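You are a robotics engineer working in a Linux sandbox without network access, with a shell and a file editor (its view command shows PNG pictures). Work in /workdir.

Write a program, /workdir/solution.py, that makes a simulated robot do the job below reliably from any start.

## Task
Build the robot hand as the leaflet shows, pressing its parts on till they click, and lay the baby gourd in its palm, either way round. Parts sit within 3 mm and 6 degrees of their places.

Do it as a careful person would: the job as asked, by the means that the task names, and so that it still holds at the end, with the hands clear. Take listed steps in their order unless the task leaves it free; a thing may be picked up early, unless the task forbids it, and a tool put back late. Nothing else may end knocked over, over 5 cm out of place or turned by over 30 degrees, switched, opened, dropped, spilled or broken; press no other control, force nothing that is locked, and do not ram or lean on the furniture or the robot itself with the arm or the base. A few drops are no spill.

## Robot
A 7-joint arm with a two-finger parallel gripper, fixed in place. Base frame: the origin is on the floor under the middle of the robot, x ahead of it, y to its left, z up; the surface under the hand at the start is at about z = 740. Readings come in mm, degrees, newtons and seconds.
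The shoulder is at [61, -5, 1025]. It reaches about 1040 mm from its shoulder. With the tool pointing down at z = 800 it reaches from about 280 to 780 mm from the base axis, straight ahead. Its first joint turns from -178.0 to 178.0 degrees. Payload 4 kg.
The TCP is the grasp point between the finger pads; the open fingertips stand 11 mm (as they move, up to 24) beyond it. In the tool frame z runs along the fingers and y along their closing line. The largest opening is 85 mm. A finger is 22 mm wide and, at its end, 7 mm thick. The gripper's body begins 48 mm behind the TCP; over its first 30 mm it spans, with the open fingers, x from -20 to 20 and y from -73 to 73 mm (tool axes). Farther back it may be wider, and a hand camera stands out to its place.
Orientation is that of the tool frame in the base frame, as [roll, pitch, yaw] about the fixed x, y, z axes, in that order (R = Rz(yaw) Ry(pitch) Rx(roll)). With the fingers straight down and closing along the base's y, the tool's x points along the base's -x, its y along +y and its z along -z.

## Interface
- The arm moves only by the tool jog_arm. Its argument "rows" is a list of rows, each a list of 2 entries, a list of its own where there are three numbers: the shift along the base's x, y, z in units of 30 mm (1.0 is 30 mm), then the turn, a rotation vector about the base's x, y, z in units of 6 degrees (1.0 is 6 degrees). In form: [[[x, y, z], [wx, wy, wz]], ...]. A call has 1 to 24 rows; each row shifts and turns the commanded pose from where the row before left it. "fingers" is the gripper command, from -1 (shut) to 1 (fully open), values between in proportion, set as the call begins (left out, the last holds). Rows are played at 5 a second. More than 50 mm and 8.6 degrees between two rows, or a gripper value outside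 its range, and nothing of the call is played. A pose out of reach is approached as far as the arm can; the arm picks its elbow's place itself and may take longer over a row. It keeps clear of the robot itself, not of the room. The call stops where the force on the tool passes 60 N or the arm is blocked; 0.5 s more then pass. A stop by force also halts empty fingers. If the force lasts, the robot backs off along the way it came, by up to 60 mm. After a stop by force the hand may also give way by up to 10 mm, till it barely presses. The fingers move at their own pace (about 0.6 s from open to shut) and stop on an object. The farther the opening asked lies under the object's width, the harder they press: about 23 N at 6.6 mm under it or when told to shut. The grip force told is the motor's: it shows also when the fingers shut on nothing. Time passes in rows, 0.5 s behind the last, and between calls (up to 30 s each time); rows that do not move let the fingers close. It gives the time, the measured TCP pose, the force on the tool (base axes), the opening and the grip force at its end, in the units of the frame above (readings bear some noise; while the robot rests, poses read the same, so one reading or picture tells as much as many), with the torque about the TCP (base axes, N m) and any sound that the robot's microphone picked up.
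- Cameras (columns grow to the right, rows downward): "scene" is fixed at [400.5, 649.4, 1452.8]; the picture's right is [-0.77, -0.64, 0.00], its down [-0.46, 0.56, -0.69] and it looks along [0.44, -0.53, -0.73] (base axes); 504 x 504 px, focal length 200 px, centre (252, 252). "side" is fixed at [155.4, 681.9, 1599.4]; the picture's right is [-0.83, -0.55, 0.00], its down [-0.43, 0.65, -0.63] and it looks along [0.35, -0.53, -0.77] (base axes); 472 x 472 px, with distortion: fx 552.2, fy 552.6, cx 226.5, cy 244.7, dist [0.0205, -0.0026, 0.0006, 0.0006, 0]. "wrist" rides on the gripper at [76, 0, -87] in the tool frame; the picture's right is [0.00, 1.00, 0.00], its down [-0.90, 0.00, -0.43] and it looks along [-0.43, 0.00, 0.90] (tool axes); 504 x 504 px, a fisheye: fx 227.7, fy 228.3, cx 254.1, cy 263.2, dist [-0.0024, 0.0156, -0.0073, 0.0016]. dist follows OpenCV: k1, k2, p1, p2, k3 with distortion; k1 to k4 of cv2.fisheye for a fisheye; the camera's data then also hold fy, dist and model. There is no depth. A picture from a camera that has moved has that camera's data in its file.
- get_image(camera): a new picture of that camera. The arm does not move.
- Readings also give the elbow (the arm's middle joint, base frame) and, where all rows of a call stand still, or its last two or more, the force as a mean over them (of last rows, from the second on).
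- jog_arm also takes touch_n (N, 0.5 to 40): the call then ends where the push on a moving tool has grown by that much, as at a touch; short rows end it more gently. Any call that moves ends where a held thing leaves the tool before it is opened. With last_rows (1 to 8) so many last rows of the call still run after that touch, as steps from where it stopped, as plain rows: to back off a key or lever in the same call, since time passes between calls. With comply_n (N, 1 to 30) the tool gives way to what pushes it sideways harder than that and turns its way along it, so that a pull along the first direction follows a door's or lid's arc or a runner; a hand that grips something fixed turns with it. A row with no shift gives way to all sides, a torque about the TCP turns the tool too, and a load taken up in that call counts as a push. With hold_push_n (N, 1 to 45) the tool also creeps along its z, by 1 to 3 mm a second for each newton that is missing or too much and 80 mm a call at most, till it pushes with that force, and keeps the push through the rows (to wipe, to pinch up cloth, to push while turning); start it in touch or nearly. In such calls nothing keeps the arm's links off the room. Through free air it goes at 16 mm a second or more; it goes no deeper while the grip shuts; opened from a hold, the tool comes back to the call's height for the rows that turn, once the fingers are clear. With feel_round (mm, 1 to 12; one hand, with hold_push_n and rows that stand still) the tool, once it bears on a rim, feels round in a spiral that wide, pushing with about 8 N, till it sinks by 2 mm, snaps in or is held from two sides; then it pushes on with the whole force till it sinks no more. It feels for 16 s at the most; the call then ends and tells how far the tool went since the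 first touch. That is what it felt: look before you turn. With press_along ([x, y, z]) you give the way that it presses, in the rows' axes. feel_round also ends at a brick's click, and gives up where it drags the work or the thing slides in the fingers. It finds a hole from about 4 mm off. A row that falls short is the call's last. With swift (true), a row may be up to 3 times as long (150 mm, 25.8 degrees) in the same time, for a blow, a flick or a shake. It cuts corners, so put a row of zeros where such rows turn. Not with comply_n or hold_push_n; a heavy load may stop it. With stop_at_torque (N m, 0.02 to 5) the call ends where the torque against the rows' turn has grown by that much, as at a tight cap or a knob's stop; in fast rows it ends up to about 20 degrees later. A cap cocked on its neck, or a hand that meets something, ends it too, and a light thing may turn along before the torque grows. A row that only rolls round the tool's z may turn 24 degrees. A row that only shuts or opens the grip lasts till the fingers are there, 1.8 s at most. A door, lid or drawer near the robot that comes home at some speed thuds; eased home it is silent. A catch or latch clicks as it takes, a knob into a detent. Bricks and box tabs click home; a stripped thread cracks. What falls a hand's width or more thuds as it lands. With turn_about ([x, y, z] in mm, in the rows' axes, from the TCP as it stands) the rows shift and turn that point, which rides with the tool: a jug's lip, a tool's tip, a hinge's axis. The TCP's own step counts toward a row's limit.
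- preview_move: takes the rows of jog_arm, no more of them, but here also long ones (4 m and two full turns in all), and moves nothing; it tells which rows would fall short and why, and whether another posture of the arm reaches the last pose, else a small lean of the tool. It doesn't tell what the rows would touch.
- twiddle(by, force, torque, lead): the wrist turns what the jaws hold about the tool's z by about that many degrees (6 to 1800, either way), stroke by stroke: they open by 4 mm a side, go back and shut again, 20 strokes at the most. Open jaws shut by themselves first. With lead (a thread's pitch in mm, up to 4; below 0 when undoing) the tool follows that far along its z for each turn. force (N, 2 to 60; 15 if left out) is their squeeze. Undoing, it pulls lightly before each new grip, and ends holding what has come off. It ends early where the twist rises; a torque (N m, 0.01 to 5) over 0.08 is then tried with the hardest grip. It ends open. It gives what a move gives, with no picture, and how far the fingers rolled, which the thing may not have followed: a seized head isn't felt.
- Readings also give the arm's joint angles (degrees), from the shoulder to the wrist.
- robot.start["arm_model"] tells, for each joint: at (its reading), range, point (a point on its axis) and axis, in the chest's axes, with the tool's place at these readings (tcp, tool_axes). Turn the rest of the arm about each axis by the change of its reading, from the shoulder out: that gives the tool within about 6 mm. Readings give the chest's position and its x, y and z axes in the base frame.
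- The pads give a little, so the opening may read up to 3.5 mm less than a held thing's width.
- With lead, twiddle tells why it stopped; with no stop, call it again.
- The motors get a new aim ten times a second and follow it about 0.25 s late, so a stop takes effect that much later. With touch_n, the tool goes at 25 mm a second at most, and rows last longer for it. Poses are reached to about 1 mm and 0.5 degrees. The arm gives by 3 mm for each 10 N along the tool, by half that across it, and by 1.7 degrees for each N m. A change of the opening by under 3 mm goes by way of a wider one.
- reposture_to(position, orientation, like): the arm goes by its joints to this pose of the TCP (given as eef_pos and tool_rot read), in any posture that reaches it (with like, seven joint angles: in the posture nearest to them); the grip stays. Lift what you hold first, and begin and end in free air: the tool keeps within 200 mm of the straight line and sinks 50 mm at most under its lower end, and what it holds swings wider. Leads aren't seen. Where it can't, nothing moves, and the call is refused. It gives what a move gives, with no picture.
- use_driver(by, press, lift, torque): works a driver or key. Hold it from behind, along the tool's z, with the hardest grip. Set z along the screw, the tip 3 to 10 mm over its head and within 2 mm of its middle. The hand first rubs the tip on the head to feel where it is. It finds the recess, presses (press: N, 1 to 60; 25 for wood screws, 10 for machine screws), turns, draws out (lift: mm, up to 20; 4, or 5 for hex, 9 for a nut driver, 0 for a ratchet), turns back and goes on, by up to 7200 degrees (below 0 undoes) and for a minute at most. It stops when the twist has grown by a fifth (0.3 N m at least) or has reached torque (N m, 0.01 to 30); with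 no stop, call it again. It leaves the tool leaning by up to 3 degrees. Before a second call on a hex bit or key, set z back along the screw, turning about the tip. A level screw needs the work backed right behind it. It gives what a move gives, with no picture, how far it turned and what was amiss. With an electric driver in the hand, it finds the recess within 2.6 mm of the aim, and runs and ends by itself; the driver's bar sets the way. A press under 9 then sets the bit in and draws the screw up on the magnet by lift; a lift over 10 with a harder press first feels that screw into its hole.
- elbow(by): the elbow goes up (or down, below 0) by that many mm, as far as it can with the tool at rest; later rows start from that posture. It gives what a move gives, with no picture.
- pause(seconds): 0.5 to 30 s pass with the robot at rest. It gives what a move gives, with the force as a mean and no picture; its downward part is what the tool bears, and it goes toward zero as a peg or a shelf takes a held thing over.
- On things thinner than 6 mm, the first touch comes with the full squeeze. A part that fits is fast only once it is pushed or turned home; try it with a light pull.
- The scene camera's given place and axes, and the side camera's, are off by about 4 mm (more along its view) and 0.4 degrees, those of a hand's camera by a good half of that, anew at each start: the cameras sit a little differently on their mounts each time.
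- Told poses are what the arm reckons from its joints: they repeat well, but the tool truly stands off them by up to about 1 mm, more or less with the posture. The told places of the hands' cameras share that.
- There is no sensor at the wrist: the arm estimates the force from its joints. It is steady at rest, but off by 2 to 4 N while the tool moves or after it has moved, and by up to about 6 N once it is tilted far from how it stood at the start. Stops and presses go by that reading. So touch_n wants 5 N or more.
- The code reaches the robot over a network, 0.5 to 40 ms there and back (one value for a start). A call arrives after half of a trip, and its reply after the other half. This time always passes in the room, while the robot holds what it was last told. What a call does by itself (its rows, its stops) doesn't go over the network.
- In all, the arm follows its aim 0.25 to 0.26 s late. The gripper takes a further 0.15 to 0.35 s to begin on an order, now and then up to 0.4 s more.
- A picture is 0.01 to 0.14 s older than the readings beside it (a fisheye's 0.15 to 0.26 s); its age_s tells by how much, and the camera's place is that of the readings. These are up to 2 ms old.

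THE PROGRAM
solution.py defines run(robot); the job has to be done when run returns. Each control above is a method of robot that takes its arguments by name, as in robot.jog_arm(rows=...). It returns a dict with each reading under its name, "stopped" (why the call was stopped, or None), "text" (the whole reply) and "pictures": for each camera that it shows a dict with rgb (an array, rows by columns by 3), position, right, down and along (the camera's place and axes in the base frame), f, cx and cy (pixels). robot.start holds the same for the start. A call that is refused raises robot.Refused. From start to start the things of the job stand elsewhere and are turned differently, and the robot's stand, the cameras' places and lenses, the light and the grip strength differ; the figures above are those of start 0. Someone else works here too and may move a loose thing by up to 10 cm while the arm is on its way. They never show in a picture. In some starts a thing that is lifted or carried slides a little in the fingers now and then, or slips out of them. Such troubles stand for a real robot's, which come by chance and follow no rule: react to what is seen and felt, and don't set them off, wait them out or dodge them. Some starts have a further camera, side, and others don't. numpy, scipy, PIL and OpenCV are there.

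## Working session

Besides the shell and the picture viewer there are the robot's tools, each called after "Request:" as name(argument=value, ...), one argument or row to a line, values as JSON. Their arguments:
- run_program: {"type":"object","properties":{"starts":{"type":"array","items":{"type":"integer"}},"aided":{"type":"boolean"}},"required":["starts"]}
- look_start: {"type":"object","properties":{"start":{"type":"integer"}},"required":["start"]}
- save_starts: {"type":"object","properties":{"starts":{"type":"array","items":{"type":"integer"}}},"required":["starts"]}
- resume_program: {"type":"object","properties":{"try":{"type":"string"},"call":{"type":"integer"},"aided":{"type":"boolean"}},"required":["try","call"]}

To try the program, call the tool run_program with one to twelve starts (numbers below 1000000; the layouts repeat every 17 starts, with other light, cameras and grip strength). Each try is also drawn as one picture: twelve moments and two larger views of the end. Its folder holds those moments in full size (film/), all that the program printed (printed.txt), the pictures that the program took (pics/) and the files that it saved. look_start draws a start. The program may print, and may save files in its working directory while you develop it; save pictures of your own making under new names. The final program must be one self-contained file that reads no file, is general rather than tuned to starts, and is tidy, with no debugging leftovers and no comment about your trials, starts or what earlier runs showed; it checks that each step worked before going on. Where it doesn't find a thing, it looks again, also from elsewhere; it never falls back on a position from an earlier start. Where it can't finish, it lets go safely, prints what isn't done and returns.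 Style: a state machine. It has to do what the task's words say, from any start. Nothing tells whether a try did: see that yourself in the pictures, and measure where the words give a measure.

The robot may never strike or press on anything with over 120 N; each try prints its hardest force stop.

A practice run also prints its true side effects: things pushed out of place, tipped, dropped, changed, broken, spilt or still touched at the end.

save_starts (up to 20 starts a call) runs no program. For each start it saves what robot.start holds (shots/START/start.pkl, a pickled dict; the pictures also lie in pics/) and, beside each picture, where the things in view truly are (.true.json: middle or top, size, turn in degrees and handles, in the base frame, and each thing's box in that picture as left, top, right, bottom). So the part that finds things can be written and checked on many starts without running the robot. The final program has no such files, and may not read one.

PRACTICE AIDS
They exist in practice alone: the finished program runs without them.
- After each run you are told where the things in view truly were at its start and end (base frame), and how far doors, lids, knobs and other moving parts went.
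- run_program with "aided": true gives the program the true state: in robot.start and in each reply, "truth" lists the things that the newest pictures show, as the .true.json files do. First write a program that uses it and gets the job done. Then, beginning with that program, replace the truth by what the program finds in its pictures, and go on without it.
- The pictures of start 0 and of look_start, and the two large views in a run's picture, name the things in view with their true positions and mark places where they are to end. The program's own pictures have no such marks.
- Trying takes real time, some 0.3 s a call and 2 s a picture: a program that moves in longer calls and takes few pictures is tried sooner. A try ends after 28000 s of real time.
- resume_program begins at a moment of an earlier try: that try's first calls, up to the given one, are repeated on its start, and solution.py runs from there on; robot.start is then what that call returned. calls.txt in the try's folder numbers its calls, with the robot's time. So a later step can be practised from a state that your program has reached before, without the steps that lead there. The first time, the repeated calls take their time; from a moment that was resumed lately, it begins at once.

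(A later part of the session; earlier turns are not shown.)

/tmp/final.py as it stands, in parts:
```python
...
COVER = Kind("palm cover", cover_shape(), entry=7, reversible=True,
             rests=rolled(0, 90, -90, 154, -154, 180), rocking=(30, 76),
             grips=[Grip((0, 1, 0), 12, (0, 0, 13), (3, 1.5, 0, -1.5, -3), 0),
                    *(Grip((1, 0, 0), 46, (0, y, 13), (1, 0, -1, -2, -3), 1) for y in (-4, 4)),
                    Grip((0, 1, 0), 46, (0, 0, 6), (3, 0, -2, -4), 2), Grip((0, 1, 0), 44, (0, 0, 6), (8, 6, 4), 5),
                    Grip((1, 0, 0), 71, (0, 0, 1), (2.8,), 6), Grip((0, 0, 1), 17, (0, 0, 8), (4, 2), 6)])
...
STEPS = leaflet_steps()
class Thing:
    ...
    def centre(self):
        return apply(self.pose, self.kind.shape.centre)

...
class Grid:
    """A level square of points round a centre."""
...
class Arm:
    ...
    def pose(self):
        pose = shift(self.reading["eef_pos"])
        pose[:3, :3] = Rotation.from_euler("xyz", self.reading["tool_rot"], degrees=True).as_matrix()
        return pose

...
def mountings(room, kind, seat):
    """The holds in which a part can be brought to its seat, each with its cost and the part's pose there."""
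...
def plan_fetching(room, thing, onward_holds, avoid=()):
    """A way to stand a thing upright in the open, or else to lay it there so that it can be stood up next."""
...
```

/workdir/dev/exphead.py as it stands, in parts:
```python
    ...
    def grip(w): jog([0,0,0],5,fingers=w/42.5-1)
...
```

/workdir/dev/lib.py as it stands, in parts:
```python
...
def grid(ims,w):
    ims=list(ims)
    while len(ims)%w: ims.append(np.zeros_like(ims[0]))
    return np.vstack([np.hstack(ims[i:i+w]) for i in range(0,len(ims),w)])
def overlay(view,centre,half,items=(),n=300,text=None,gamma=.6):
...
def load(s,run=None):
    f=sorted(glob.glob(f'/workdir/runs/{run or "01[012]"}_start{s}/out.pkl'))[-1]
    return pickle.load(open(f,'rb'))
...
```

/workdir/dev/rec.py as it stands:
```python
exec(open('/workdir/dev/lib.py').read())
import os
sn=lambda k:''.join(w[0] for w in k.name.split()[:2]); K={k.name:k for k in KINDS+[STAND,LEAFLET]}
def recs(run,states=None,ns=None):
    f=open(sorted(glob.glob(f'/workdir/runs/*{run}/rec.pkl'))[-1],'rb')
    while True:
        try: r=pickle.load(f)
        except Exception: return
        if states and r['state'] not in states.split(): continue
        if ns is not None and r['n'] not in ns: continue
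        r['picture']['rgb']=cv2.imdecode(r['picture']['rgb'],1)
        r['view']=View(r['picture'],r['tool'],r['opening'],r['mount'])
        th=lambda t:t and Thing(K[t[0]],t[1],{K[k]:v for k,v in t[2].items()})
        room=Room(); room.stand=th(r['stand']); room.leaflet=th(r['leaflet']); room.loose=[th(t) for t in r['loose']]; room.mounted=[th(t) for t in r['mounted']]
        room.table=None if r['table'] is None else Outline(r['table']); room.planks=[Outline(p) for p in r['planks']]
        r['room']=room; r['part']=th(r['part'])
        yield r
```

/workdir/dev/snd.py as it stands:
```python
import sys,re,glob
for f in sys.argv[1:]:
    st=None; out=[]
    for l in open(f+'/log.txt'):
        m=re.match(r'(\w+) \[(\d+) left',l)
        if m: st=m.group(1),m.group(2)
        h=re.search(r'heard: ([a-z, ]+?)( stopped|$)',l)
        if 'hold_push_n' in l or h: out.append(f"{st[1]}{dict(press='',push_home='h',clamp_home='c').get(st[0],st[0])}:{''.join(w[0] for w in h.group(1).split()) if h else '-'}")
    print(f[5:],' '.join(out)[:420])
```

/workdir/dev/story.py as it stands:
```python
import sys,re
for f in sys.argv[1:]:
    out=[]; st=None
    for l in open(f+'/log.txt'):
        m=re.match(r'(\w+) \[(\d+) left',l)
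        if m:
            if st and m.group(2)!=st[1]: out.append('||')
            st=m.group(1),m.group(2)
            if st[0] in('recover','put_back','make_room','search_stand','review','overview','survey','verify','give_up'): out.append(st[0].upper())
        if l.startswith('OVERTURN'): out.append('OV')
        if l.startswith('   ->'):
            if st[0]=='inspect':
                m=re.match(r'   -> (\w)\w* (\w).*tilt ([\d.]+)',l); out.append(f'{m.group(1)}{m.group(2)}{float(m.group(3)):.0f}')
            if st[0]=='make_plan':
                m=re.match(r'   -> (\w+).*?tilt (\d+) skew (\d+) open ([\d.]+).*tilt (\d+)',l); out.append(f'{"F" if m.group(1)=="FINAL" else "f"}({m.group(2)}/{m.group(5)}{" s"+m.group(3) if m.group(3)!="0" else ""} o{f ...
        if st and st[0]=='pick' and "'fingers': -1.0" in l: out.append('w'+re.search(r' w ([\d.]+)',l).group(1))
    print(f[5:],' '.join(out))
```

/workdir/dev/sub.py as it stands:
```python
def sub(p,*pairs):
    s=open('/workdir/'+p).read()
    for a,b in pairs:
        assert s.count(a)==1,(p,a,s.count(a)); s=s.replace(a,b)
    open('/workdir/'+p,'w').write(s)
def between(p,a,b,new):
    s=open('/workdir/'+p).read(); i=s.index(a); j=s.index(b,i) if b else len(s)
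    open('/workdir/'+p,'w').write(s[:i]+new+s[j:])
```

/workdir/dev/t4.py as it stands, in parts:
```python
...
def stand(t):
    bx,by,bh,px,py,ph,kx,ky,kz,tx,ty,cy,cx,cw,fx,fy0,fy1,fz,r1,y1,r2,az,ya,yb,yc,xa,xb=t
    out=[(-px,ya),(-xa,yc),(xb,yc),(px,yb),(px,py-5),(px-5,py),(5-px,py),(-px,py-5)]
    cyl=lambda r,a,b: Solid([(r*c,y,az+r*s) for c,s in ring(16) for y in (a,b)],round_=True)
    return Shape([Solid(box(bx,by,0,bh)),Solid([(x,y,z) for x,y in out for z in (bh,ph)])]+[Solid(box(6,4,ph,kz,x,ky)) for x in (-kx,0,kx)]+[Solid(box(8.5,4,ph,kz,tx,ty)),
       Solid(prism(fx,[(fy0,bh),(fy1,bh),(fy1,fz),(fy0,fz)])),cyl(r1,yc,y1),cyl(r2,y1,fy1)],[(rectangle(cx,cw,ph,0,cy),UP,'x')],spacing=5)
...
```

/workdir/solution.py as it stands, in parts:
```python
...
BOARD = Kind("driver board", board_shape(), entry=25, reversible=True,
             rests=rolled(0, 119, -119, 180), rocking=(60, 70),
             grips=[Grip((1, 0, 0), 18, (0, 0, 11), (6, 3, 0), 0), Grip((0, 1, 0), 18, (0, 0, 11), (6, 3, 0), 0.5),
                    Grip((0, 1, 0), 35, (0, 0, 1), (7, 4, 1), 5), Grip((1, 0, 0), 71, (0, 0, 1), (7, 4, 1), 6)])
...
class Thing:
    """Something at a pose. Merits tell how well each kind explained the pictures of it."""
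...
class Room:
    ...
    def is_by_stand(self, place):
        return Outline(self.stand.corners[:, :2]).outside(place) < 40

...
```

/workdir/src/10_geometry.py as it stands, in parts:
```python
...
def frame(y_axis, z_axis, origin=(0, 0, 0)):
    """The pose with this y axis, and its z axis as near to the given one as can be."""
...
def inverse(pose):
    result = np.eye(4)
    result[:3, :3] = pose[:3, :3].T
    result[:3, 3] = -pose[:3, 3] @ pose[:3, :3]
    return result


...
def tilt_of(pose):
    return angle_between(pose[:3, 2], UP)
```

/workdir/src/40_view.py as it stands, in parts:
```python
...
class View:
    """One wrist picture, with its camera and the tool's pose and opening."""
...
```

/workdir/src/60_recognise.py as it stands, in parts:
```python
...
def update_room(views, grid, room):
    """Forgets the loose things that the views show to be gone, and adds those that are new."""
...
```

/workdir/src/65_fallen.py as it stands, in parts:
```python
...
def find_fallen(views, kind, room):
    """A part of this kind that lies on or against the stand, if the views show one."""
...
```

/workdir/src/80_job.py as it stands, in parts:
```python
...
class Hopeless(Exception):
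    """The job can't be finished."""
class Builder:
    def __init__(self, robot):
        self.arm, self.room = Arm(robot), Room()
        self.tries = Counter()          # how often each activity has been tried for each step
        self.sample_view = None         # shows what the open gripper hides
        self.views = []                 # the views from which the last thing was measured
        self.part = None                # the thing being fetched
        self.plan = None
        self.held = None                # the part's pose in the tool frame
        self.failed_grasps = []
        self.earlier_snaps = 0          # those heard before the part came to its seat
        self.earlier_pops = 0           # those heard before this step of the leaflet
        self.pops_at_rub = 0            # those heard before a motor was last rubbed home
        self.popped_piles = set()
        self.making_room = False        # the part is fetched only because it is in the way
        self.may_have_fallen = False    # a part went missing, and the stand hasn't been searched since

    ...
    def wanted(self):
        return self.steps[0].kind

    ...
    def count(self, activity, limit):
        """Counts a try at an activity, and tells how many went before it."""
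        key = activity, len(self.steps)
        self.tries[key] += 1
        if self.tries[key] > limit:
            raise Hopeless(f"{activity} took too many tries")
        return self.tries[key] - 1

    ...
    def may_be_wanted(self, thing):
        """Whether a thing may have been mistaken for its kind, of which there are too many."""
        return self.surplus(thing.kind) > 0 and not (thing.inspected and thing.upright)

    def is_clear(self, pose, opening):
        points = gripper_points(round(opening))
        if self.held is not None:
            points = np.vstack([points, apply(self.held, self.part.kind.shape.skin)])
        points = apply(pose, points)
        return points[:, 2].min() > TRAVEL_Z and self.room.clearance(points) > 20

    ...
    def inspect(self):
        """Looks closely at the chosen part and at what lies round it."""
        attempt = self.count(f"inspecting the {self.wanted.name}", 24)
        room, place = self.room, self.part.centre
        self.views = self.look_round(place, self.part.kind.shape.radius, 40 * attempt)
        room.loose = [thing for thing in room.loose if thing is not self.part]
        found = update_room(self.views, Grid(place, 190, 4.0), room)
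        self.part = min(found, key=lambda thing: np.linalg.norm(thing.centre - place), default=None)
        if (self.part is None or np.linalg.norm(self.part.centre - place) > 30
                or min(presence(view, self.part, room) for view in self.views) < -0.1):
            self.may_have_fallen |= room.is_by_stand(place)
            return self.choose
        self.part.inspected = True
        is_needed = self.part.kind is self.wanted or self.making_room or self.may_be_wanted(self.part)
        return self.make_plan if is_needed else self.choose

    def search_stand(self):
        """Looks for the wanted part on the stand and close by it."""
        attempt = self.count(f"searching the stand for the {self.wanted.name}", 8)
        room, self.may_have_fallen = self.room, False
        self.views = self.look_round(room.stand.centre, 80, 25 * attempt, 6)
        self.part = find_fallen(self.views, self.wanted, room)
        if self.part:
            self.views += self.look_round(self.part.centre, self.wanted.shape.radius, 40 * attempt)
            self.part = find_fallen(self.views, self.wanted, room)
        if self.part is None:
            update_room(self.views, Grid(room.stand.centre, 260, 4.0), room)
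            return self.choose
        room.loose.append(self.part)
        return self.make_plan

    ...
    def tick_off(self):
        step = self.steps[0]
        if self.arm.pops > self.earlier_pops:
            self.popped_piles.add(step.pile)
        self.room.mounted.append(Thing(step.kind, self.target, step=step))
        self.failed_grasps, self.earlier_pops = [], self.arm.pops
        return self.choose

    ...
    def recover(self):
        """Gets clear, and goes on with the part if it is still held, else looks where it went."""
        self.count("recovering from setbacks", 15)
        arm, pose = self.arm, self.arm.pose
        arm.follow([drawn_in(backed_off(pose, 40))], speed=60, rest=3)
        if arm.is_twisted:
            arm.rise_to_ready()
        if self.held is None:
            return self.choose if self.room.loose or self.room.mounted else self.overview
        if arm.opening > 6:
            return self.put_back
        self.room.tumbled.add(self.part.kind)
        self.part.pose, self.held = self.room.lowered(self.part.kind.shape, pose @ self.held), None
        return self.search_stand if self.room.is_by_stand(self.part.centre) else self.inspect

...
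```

View /tmp/o.png

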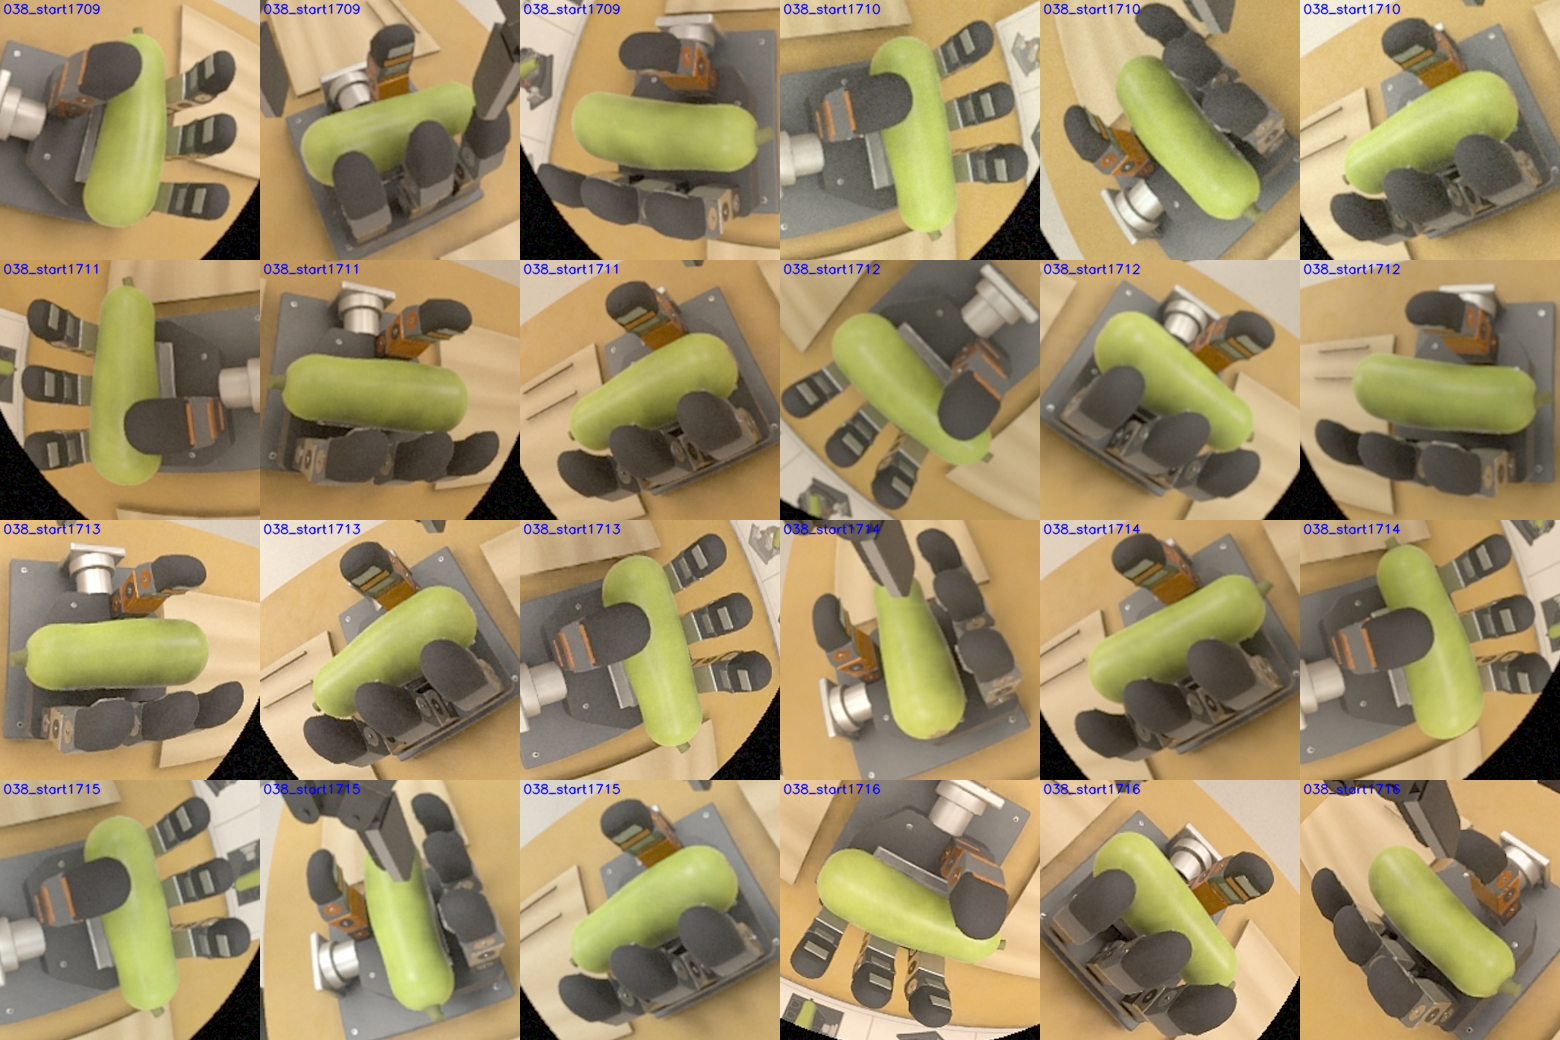

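Request:
run_program(
  starts=[1715,1708,1716,1702],
)

```text
start 1715: the program ran to its end; ended at 1152 s after 662 calls; force stops 0; side effects: none; picture: runs/039_start1715/film.png
truly, at the start (base frame, mm): robot hand stand middle [568.0, -100.0, 772.0], turned -90.0 degrees; palm pad middle [433.0, -475.0, 757.0], turned -117.0 degrees; baby gourd middle [388.0, -328.0, 763.0], turned -132.0 degrees; driver board middle [719.0, -133.0, 748.0], turned 78.0 degrees; palm cover middle [628.0, -273.0, 758.0], turned -84.0 degrees; finger motor middle [657.0, 35.0, 765.0], turned -42.0 degrees; finger lower link middle [642.0, 303.0, 765.0], turned -118.0 degrees; finger upper link middle [661.0, 393.0, 755.0], turned -153.0 degrees; finger tip middle [494.0, 356.0, 756.0], turned -26.0 degrees; finger motor middle [417.0, 182.0, 756.0], turned 57.0 degrees; finger lower link middle [402.0, -155.0, 756.0], turned -150.0 degrees; finger upper link middle [414.0, -54.0, 755.0], turned -154.0 degrees; finger tip middle [705.0, -31.0, 756.0], turned -61.0 degrees; finger motor middle [499.0, 92.0, 765.0], turned -159.0 degrees; finger lower link middle [735.0, 100.0, 756.0], turned 110.0 degrees; finger upper link middle [415.0, 94.0, 755.0], turned 44.0 degrees
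truly, at the end (base frame, mm): robot hand stand middle [568.0, -100.0, 772.0], turned -90.0 degrees; palm pad middle [590.0, -101.0, 807.0], turned 91.0 degrees; baby gourd middle [588.0, -89.0, 835.0], turned 90.0 degrees; driver board middle [590.0, -100.0, 779.0], turned 90.0 degrees; palm cover middle [590.0, -100.0, 797.0], turned 90.0 degrees; finger motor middle [638.0, -56.0, 808.0], turned -90.0 degrees; finger lower link middle [640.0, -144.0, 833.0], turned -90.0 degrees; finger upper link middle [639.0, -144.0, 857.0], turned -90.0 degrees; finger tip middle [635.0, -144.0, 881.0], turned -90.0 degrees; finger motor middle [638.0, -100.0, 808.0], turned 90.0 degrees; finger lower link middle [640.0, -100.0, 833.0], turned -90.0 degrees; finger upper link middle [640.0, -56.0, 857.0], turned -90.0 degrees; finger tip middle [635.0, -56.0, 881.0], turned -90.0 degrees; finger motor middle [638.0, -144.0, 808.0], turned 90.0 degrees; finger lower link middle [640.0, -56.0, 833.0], turned -89.0 degrees; finger upper link middle [639.0, -100.0, 857.0], turned -90.0 degrees
The hand is built and holds the gourd.
left 0 real 761 cpu 101

start 1708: the program ran to its end; ended at 1073 s after 632 calls; force stops 0; side effects: none; picture: runs/039_start1708/film.png
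truly, at the start (base frame, mm): robot hand stand middle [513.0, -97.0, 772.0], turned -97.0 degrees; palm pad middle [364.0, -572.0, 756.0], turned 58.0 degrees; baby gourd middle [435.0, -353.0, 772.0], turned -92.0 degrees; driver board middle [694.0, -176.0, 748.0], turned -51.0 degrees; palm cover middle [752.0, -370.0, 749.0], turned -125.0 degrees; finger motor middle [393.0, 42.0, 752.0], turned 80.0 degrees; finger lower link middle [657.0, 205.0, 756.0], turned 175.0 degrees; finger upper link middle [561.0, 174.0, 764.0], turned 174.0 degrees; finger tip middle [443.0, 238.0, 765.0], turned -83.0 degrees; finger motor middle [650.0, 365.0, 756.0], turned -31.0 degrees; finger lower link middle [560.0, 242.0, 765.0], turned -180.0 degrees; finger upper link middle [437.0, 296.0, 764.0], turned 167.0 degrees; finger tip middle [675.0, 85.0, 756.0], turned -139.0 degrees; finger motor middle [350.0, 210.0, 756.0], turned -76.0 degrees; finger lower link middle [677.0, -16.0, 756.0], turned 80.0 degrees; finger upper link middle [346.0, 3.0, 755.0], turned -32.0 degrees
truly, at the end (base frame, mm): robot hand stand middle [513.0, -97.0, 772.0], turned -97.0 degrees; palm pad middle [535.0, -100.0, 807.0], turned -97.0 degrees; baby gourd middle [535.0, -111.0, 835.0], turned -98.0 degrees; driver board middle [535.0, -100.0, 779.0], turned -97.0 degrees; palm cover middle [535.0, -100.0, 797.0], turned 83.0 degrees; finger motor middle [577.0, -150.0, 808.0], turned -97.0 degrees; finger lower link middle [585.0, -106.0, 833.0], turned -97.0 degrees; finger upper link middle [590.0, -62.0, 857.0], turned -97.0 degrees; finger tip middle [574.0, -149.0, 881.0], turned -97.0 degrees; finger motor middle [583.0, -106.0, 808.0], turned -97.0 degrees; finger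 lower link middle [579.0, -150.0, 833.0], turned -97.0 degrees; finger upper link middle [579.0, -150.0, 857.0], turned -97.0 degrees; finger tip middle [585.0, -62.0, 881.0], turned -97.0 degrees; finger motor middle [588.0, -62.0, 808.0], turned -97.0 degrees; finger lower link middle [590.0, -63.0, 833.0], turned -97.0 degrees; finger upper link middle [584.0, -106.0, 857.0], turned -97.0 degrees
The hand is built and holds the gourd.
left 0 real 667 cpu 71

start 1716: the program ran to its end; ended at 1759 s after 1025 calls; force stops 0; side effects: none; picture: runs/039_start1716/film.png
truly, at the start (base frame, mm): robot hand stand middle [515.0, 239.0, 772.0], turned -93.0 degrees; palm pad middle [359.0, -104.0, 751.0], turned 119.0 degrees; baby gourd middle [448.0, 34.0, 772.0], turned -90.0 degrees; driver board middle [409.0, -230.0, 748.0], turned -76.0 degrees; palm cover middle [740.0, -93.0, 749.0], turned -130.0 degrees; finger motor middle [454.0, 493.0, 765.0], turned 83.0 degrees; finger lower link middle [494.0, 536.0, 765.0], turned -67.0 degrees; finger upper link middle [688.0, 505.0, 755.0], turned -4.0 degrees; finger tip middle [372.0, 665.0, 756.0], turned -147.0 degrees; finger motor middle [486.0, 342.0, 752.0], turned 89.0 degrees; finger lower link middle [358.0, 360.0, 756.0], turned -23.0 degrees; finger upper link middle [352.0, 566.0, 755.0], turned 101.0 degrees; finger tip middle [358.0, 492.0, 756.0], turned 154.0 degrees; finger motor middle [369.0, 257.0, 756.0], turned -171.0 degrees; finger lower link middle [569.0, 530.0, 765.0], turned -140.0 degrees; finger upper link middle [677.0, 659.0, 755.0], turned 50.0 degrees
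truly, at the end (base frame, mm): robot hand stand middle [515.0, 239.0, 772.0], turned -93.0 degrees; palm pad middle [537.0, 238.0, 807.0], turned -92.0 degrees; baby gourd middle [537.0, 249.0, 834.0], turned 87.0 degrees; driver board middle [537.0, 238.0, 779.0], turned -93.0 degrees; palm cover middle [537.0, 238.0, 797.0], turned -92.0 degrees; finger motor middle [585.0, 236.0, 808.0], turned 87.0 degrees; finger lower link middle [587.0, 236.0, 833.0], turned -92.0 degrees; finger upper link middle [589.0, 280.0, 857.0], turned -93.0 degrees; finger tip middle [580.0, 192.0, 881.0], turned -93.0 degrees; finger motor middle [583.0, 192.0, 808.0], turned -93.0 degrees; finger lower link middle [589.0, 280.0, 833.0], turned -92.0 degrees; finger upper link middle [587.0, 236.0, 857.0], turned -92.0 degrees; finger tip middle [582.0, 236.0, 881.0], turned -93.0 degrees; finger motor middle [587.0, 280.0, 808.0], turned 88.0 degrees; finger lower link middle [585.0, 192.0, 833.0], turned -93.0 degrees; finger upper link middle [585.0, 192.0, 857.0], turned -93.0 degrees
Setback: stopped in row 16: the held thing left the tool; the commanded pose is now the measured one
Setback: the finger lower link slipped out
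Setback: stopped in row 15: the held thing left the tool; the commanded pose is now the measured one
Setback: stopped in row 8: the held thing left the tool; the commanded pose is now the measured one
Setback: stopped in row 12: the held thing left the tool; the commanded pose is now the measured one
Setback: stopped in row 13: the held thing left the tool; the commanded pose is now the measured one
The hand is built and holds the gourd.
left 0 real 1169 cpu 169

start 1702: the program ran to its end; ended at 1130 s after 638 calls; force stops 0; side effects: none; picture: runs/039_start1702/film.png
truly, at the start (base frame, mm): robot hand stand middle [518.0, 50.0, 772.0], turned -90.0 degrees; palm pad middle [424.0, -326.0, 759.0], turned -148.0 degrees; baby gourd middle [383.0, -154.0, 763.0], turned -102.0 degrees; driver board middle [540.0, -139.0, 757.0], turned -115.0 degrees; palm cover middle [679.0, -208.0, 751.0], turned 131.0 degrees; finger motor middle [442.0, 511.0, 756.0], turned 172.0 degrees; finger lower link middle [572.0, 523.0, 756.0], turned 17.0 degrees; finger upper link middle [800.0, 250.0, 755.0], turned 7.0 degrees; finger tip middle [736.0, 326.0, 756.0], turned 17.0 degrees; finger motor middle [384.0, 26.0, 756.0], turned 97.0 degrees; finger lower link middle [541.0, 264.0, 765.0], turned -77.0 degrees; finger upper link middle [342.0, 371.0, 755.0], turned 46.0 degrees; finger tip middle [645.0, 115.0, 756.0], turned 73.0 degrees; finger motor middle [360.0, 222.0, 756.0], turned -163.0 degrees; finger lower link middle [442.0, 444.0, 765.0], turned 91.0 degrees; finger upper link middle [444.0, 328.0, 764.0], turned -62.0 degrees
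truly, at the end (base frame, mm): robot hand stand middle [518.0, 50.0, 772.0], turned -90.0 degrees; palm pad middle [540.0, 50.0, 807.0], turned 90.0 degrees; baby gourd middle [540.0, 61.0, 835.0], turned 89.0 degrees; driver board middle [540.0, 50.0, 779.0], turned -90.0 degrees; palm cover middle [540.0, 50.0, 797.0], turned -90.0 degrees; finger motor middle [588.0, 6.0, 808.0], turned 89.0 degrees; finger lower link middle [590.0, 6.0, 833.0], turned -90.0 degrees; finger upper link middle [590.0, 94.0, 857.0], turned -90.0 degrees; finger tip middle [585.0, 50.0, 881.0], turned -91.0 degrees; finger motor middle [588.0, 94.0, 808.0], turned 90.0 degrees; finger lower link middle [590.0, 94.0, 833.0], turned -90.0 degrees; finger upper link middle [590.0, 6.0, 857.0], turned -90.0 degrees; finger tip middle [585.0, 94.0, 881.0], turned -90.0 degrees; finger motor middle [588.0, 50.0, 808.0], turned 90.0 degrees; finger lower link middle [590.0, 50.0, 833.0], turned -90.0 degrees; finger upper link middle [590.0, 50.0, 857.0], turned -90.0 degrees
The hand is built and holds the gourd.
left 0 real 735 cpu 83
```

```bash
cd /workdir && cp dev/final_037.py solution.py; python3 dev/story.py runs/039_start1716 | cut -c1-3000; python3 dev/snd.py runs/039_* | cut -c1-300; grep -n -B14 "^recover" runs/039_start1716/log.txt | grep -E "FINAL|FETCH|left the tool|recover|w [0-5]\.[0-9] J" | cut -c1-190
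```

```text
039_start1716 OVERVIEW SURVEY db0 F(0/0 o32) w18.0 || pc0 F(0/0 o26) w12.1 RECOVER SEARCH_STAND f(3/0 o26) w12.1 pc0 F(0/0 o26) w12.1 || pp0 F(0/0 o58) w44.0 VERIFY || tm0 F(0/0 o44) w29.9 || fm0 F(0/0 o38) w24.0 || fm0 F(0/0 o38) w24.0 || fm97 f(3/10 o38) w24.0 fm89 f(39/50 o38) w24.4 fm0 F(0/0 o38) w24.0 || tl0 F(0/0 o44) w29.9 || fl0 F(0/0 o38) w24.0 || fl0 f(15/15 o39) w24.0 fl0 F(0/0 o38) w24.0 RECOVER fl0 F(0/0 o38) w24.0 || SURVEY fl101 f(1/1 o38) w24.0 fl104 f(44/60 o38) w24.4 fl0 F(0/0 o38) w24.0 || tu0 F(0/0 o44) w29.9 || fu0 f(24/24 o39) w23.5 fu0 F(0/0 o38) w24.0 || fu0 F(0/0 o38) w24.0 RECOVER fu90 fu0 f(42/42 o39) w23.5 RECOVER fu90 f(39/51 o39) w23.5 fu0 F(0/0 o38) w24.0 || SURVEY fu88 f(26/20 s14 o47) w25.3 fu89 f(39/51 o39) w23.1 fu0 F(0/0 o38) w24.0 RECOVER SEARCH_STAND fu90 f(50/42 o39) w23.1 fu0 F(0/0 o38) w24.0 || tt0 F(0/0 o44) w29.9 || ft0 F(0/0 o38) w24.0 || ft0 F(0/0 o38) w24.0 || ft0 f(20/20 o38) w24.0 ft0 F(0/0 o38) w24.0 RECOVER SEARCH_STAND SURVEY ft0 F(0/0 o38) w24.0 || bg2 F(25/30 o66) w49.3 VERIFY ||
039_start1702 20:s 19:s 18:- 17:s 16:s 15:s 14:s 13:sp 12:s 11:s 10:s 9h:s 8:s 7:s 6:s 5h:s 4:s 3:s 2:s 1firm_up:s
039_start1708 20:s 19:s 18:- 17:s 16:s 15:s 14:s 13:sp 12:s 11:s 10:s 9h:s 8:s 7:s 6:s 5h:s 4:s 3:s 2:s 1firm_up:s
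039_start1715 20:s 19:s 18:- 17:s 16:s 15:s 14:s 13:sp 12:s 11:s 10:s 9h:s 8:s 7:s 6:s 5h:s 4:s 3:s 2:s 1firm_up:s
039_start1716 20:s 19:s 18:- 17:s 16:s 15:s 14:s 13:sp 12:s 11:s 10:s 9h:s 8:s 7:s 6:s 5h:s 4:s 3:s 2:s 1firm_up:s
98-   -> FINAL axis [0 1 0] holdcost 0.0 tilt 0 skew 0 open 26 cost 0.0 target [537.4 238.3 788. ] tilt 0
107-      #86 16  155.1 [537.5, 238.0, 847.4] [179.9, -0.1, 87.3] F [0.8, 0.8, 0.7] w 0.0 J [35, 42, 14, 85, -12, 55, 70] stopped in row 16: the held thing left the tool; the commanded pose 
108:recover [19 left] t=155.1 real=125 cpu=28
492-   -> FINAL axis [1 0 0] holdcost 0.0 tilt 0 skew 0 open 38 cost 0.0 target [585.4 236.2 816. ] tilt 0
500-      #368 3  667.5 [679.6, 39.7, 803.8] [-179.9, -0.2, 9.5] F [0.7, 0.3, -0.2] w 0.0 J [12, 56, 20, 64, -18, 62, 17]
501:recover [11 left] t=667.5 real=452 cpu=74
770-   -> FINAL axis [1 0 0] holdcost 0.0 tilt 0 skew 0 open 38 cost 0.4 target [589.4 236.  841. ] tilt 0
781-      #579 24  1006.1 [458.9, 392.7, 847.6] [180.0, -0.4, 100.8] F [2.1, 0.6, 0.8] w 0.0 J [51, 44, 13, 79, -11, 58, 64] stopped in row 15: the held thing left the tool; the commanded po
782:recover [7 left] t=1006.1 real=669 cpu=99
803-   -> FETCH axis [0.  1.  0.2] holdcost 2.0 tilt 42 skew 0 open 39.25 cost 3.7 target [497.5 460.4 749.1] tilt 42
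813-      #601 11  1039.4 [556.6, 506.5, 844.3] [-163.4, -38.1, 59.7] F [2.4, 0.1, -1.1] w 0.0 J [24, 53, -15, 79, -43, 31, 69] stopped in row 8: the held thing left the tool; the commanded 
814:recover [7 left] t=1039.4 real=690 cpu=102
987-   -> FINAL axis [1 0 0] holdcost 0.0 tilt 0 skew 0 open 38 cost 0.0 target [587.4 192.  841. ] tilt 0
999-      #745 24  1271.6 [521.5, 322.0, 897.4] [179.5, -0.1, 94.2] F [1.4, 0.6, 2.6] w 0.0 J [39, 41, 7, 75, -5, 64, 63] stopped in row 12: the held thing left the tool; the commanded pose 
1000:recover [6 left] t=1271.6 real=844 cpu=121
1216-   -> FINAL axis [1 0 0] holdcost 0.0 tilt 0 skew 0 open 38 cost 0.0 target [582.4 192.2 864. ] tilt 0
1225-      #909 22  1561.0 [535.6, 296.2, 932.5] [-179.9, -0.2, 57.4] F [1.0, 0.6, 1.2] w 0.0 J [40, 39, 15, 72, -10, 70, 33] stopped in row 13: the held thing left the tool; the commanded p
1226:recover [2 left] t=1561.0 real=1025 cpu=141
```

```bash
cd /workdir && python3 - <<'E'
import glob,os,cv2,numpy as np
fs=sorted(glob.glob('runs/038_start1715/pics/*_wrist.png'),key=lambda f:int(os.path.basename(f).split('_')[0]))
print(len(fs))
ims=[]
for i in range(100,226,2):
    im=cv2.resize(cv2.imread(fs[i])[40:440,52:452],(170,170),interpolation=cv2.INTER_AREA); cv2.putText(im,str(i),(3,14),0,.5,(0,255,255),1); ims.append(im)
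cv2.imwrite('/tmp/o.png',np.vstack([np.hstack(ims[i:i+9]) for i in range(0,63,9)]))
E
```

```text
265
```

View /tmp/o.png

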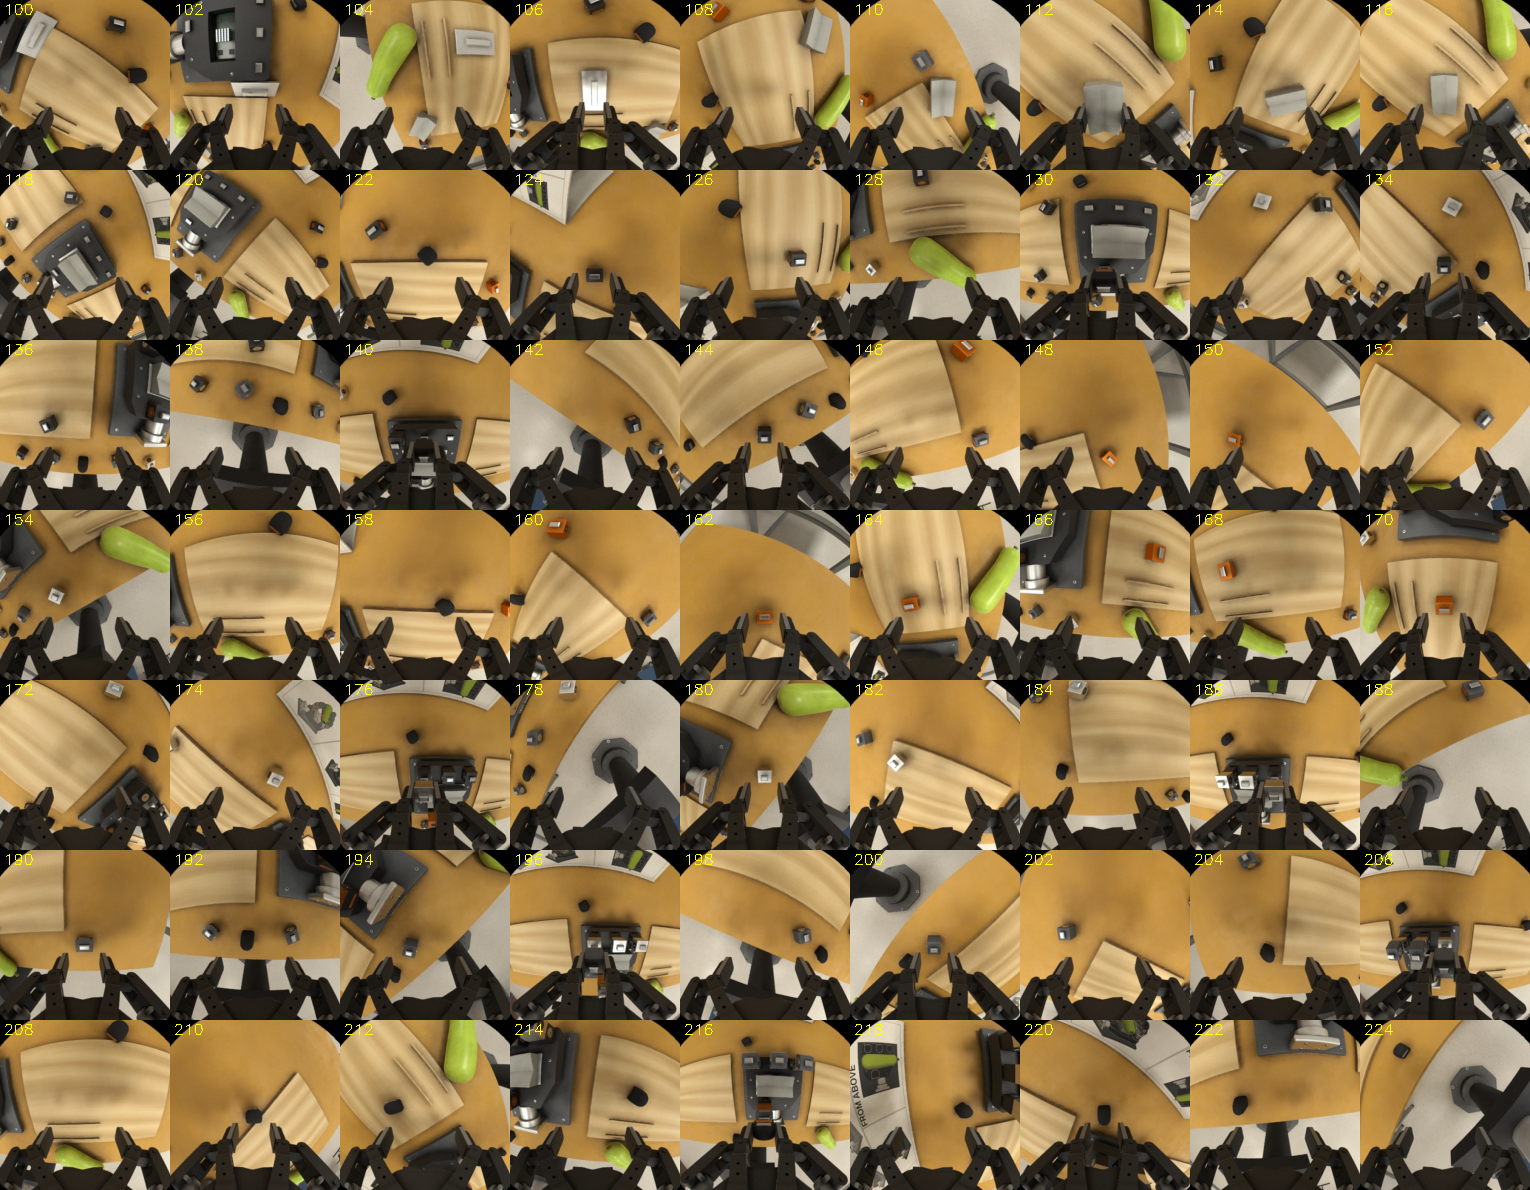

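```bash
cd /workdir && python3 - <<'E'
import glob,os,cv2,numpy as np
fs=sorted(glob.glob('runs/038_start1715/pics/*_wrist.png'),key=lambda f:int(os.path.basename(f).split('_')[0]))
ims=[]
for i in range(28,108):
    im=cv2.resize(cv2.imread(fs[i])[60:420,72:432],(150,150),interpolation=cv2.INTER_AREA); cv2.putText(im,str(i),(3,14),0,.5,(0,255,255),1); ims.append(im)
cv2.imwrite('/tmp/o.png',np.vstack([np.hstack(ims[i:i+10]) for i in range(0,80,10)]))
E
```

```text
(no output)
```

View /tmp/o.png

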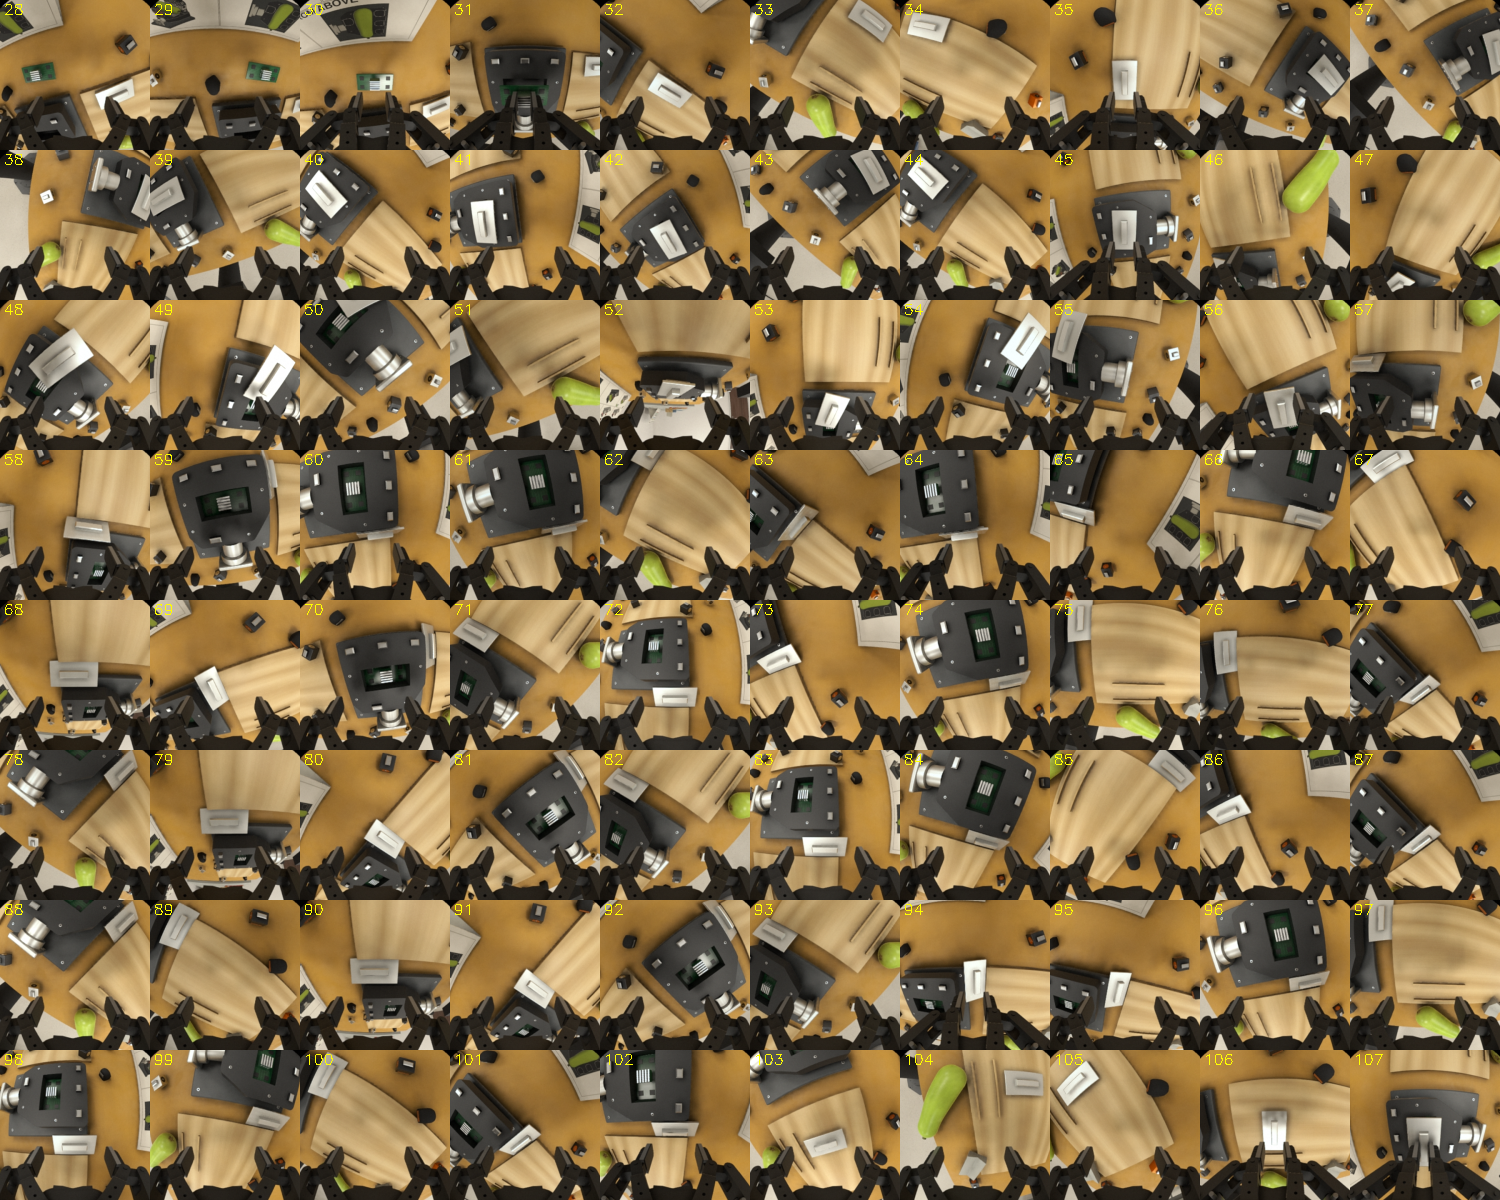

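```bash
cd /workdir && cat > dev/t22.py <<'E'
exec(open('/workdir/dev/rec.py').read())
r=next(r for r in recs('039_start1715','present') if r['part'].kind is COVER)
room,mount=r['room'],r['mount']; room.tumbled.add(COVER)
told=inverse(r['tool'])@frame(r['picture']['down'],r['picture']['along'],r['picture']['position'])
fs=sorted(glob.glob('/workdir/runs/038_start1715/pics/*_wrist.json'),key=lambda f:int(os.path.basename(f).split('_')[0]))
def V(i):
    d=json.load(open(fs[i])); d['rgb']=cv2.imread(fs[i][:-4]+'png')[...,::-1].copy()
    return View(d,frame(d['down'],d['along'],d['position'])@inverse(told),85,mount)
ims=[]; loose=list(room.loose)
for ids in ([57,58,59],[61,62,63],[65,66,67],[68,69,70],[71,72,73],[83,84,85],[95,96,97]):
    vs=[V(i) for i in ids]; room.loose=list(loose); place=np.array([640,-190,765.])
    f=find_fallen(vs,COVER,room)
    pl=None
    if f:
        room.loose.append(f); pl=plan_fetching(room,f,[h for _,h,_ in mountings(room,COVER,room.stand.pose@STEPS[1].seat)]); room.loose=list(loose)
    found=update_room(vs,Grid(place,190,4.0),room)
    g=min(found,key=lambda t:np.linalg.norm(t.centre-place),default=None)
    pg=g and plan_fetching(room,g,[])
    print(ids,'fallen',f and (round(f.merits[COVER],2),f.centre.round(),round(tilt_of(f.pose)),pl and (pl.grasp.hold.grip.width,round(pl.grasp.cost,1))),'| usual',[(sn(t.kind),t.centre.round(),round(tilt_of(t.pose))) for t in found],bool(pg))
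    for v in vs[:2]: ims.append(overlay(v,place,70,[(t.kind.shape,t.pose) for t in (f,g) if t],n=250,gamma=1.0,text=str(ids)))
cv2.imwrite('/tmp/o.png',grid(ims,6))
E
OMP_NUM_THREADS=1 OPENBLAS_NUM_THREADS=1 python3 dev/t22.py
```

```text
[57, 58, 59] fallen (np.float64(0.52), array([ 630., -187.,  761.]), 55, (46, np.float64(2.0))) | usual [('fl', array([ 627., -189.,  758.]), 74)] True
[61, 62, 63] fallen (np.float64(0.44), array([ 628., -186.,  764.]), 53, (46, np.float64(1.9))) | usual [('fl', array([ 648., -187.,  759.]), 68)] True
[65, 66, 67] fallen (np.float64(0.49), array([ 630., -193.,  759.]), 36, (46, np.float64(1.2))) | usual [('pc', array([ 630., -188.,  754.]), 165)] True
[68, 69, 70] fallen (np.float64(0.34), array([ 632., -195.,  759.]), 125, None) | usual [('pc', array([ 631., -192.,  757.]), 151)] True
[71, 72, 73] fallen (np.float64(0.44), array([ 630., -195.,  759.]), 35, (46, np.float64(1.2))) | usual [('pc', array([ 630., -191.,  756.]), 160)] True
[83, 84, 85] fallen (np.float64(0.45), array([ 631., -192.,  742.]), 14, (46, np.float64(4.0))) | usual [('pc', array([ 630., -192.,  758.]), 152)] True
[95, 96, 97] fallen (np.float64(0.62), array([ 633., -197.,  757.]), 29, (46, np.float64(1.1))) | usual [('pc', array([ 633., -196.,  754.]), 155)] True
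```

View /tmp/o.png

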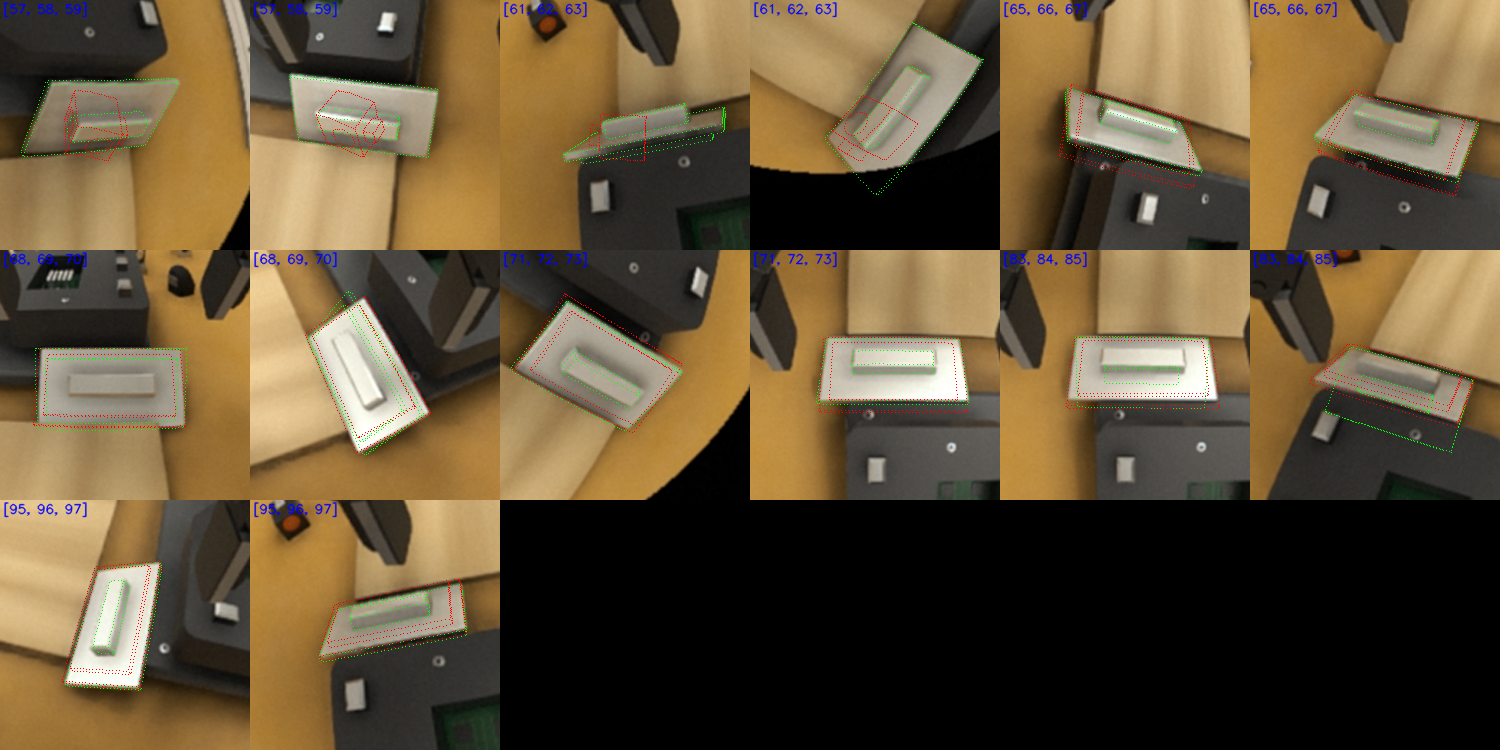

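```bash
cd /workdir && cp -r src src_good_037 && python3 - <<'E'
exec(open('dev/sub.py').read())
sub('src/80_job.py',('''        is_needed = self.part.kind is self.wanted or self.making_room or self.may_be_wanted(self.part)
        return self.make_plan if is_needed else self.choose
''','''        if self.making_room:
            return self.make_plan
        if self.part.kind is not self.wanted and not self.may_be_wanted(self.part):
            return self.choose
        if self.may_lean_on_stand(self.part) and self.count("doubting how a part lies", 24) % 3 < 2:
            room.loose.remove(self.part)
            return self.search_stand
        return self.make_plan
'''),('''    def is_clear(self, pose, opening):''','''    def may_lean_on_stand(self, thing):
        """Whether a thing may have come to rest in a way that it never would on the open table."""
        return self.had_setback and not thing.upright and self.room.is_by_stand(thing.centre)

    def is_clear(self, pose, opening):'''),
('''        self.may_have_fallen = False    #''','''        self.had_setback = False        # in this step of the leaflet
        self.may_have_fallen = False    #'''),
('''for the {self.wanted.name}", 8)''','''for the {self.wanted.name}", 16)'''),
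('''        self.failed_grasps, self.earlier_pops = [], self.arm.pops
''','''        self.failed_grasps, self.had_setback, self.earlier_pops = [], False, self.arm.pops
'''),
('''        arm, pose = self.arm, self.arm.pose
''','''        arm, pose, self.had_setback = self.arm, self.arm.pose, True
'''))
E
cat > dev/inject.py <<'E'

_survey=Builder.survey; _tick=Builder.tick_off
def _s(s):
    if not s.room.mounted:
        s.room.mounted.append(Thing(BOARD,s.seat,step=STEPS[0])); s.arm.snaps=1; s.had_setback=True; s.room.tumbled.add(COVER)
    return _survey(s)
def _t(s):
    _tick(s); raise Hopeless('dev test')
Builder.survey=_s; Builder.tick_off=_t
E
cat src/*.py dev/tail.py dev/inject.py > solution.py; grep get_image runs/038_start1715/calls.txt | sed -n '58p;69p'
```

```text
150 276.5 s get_image
186 343.8 s get_image
```

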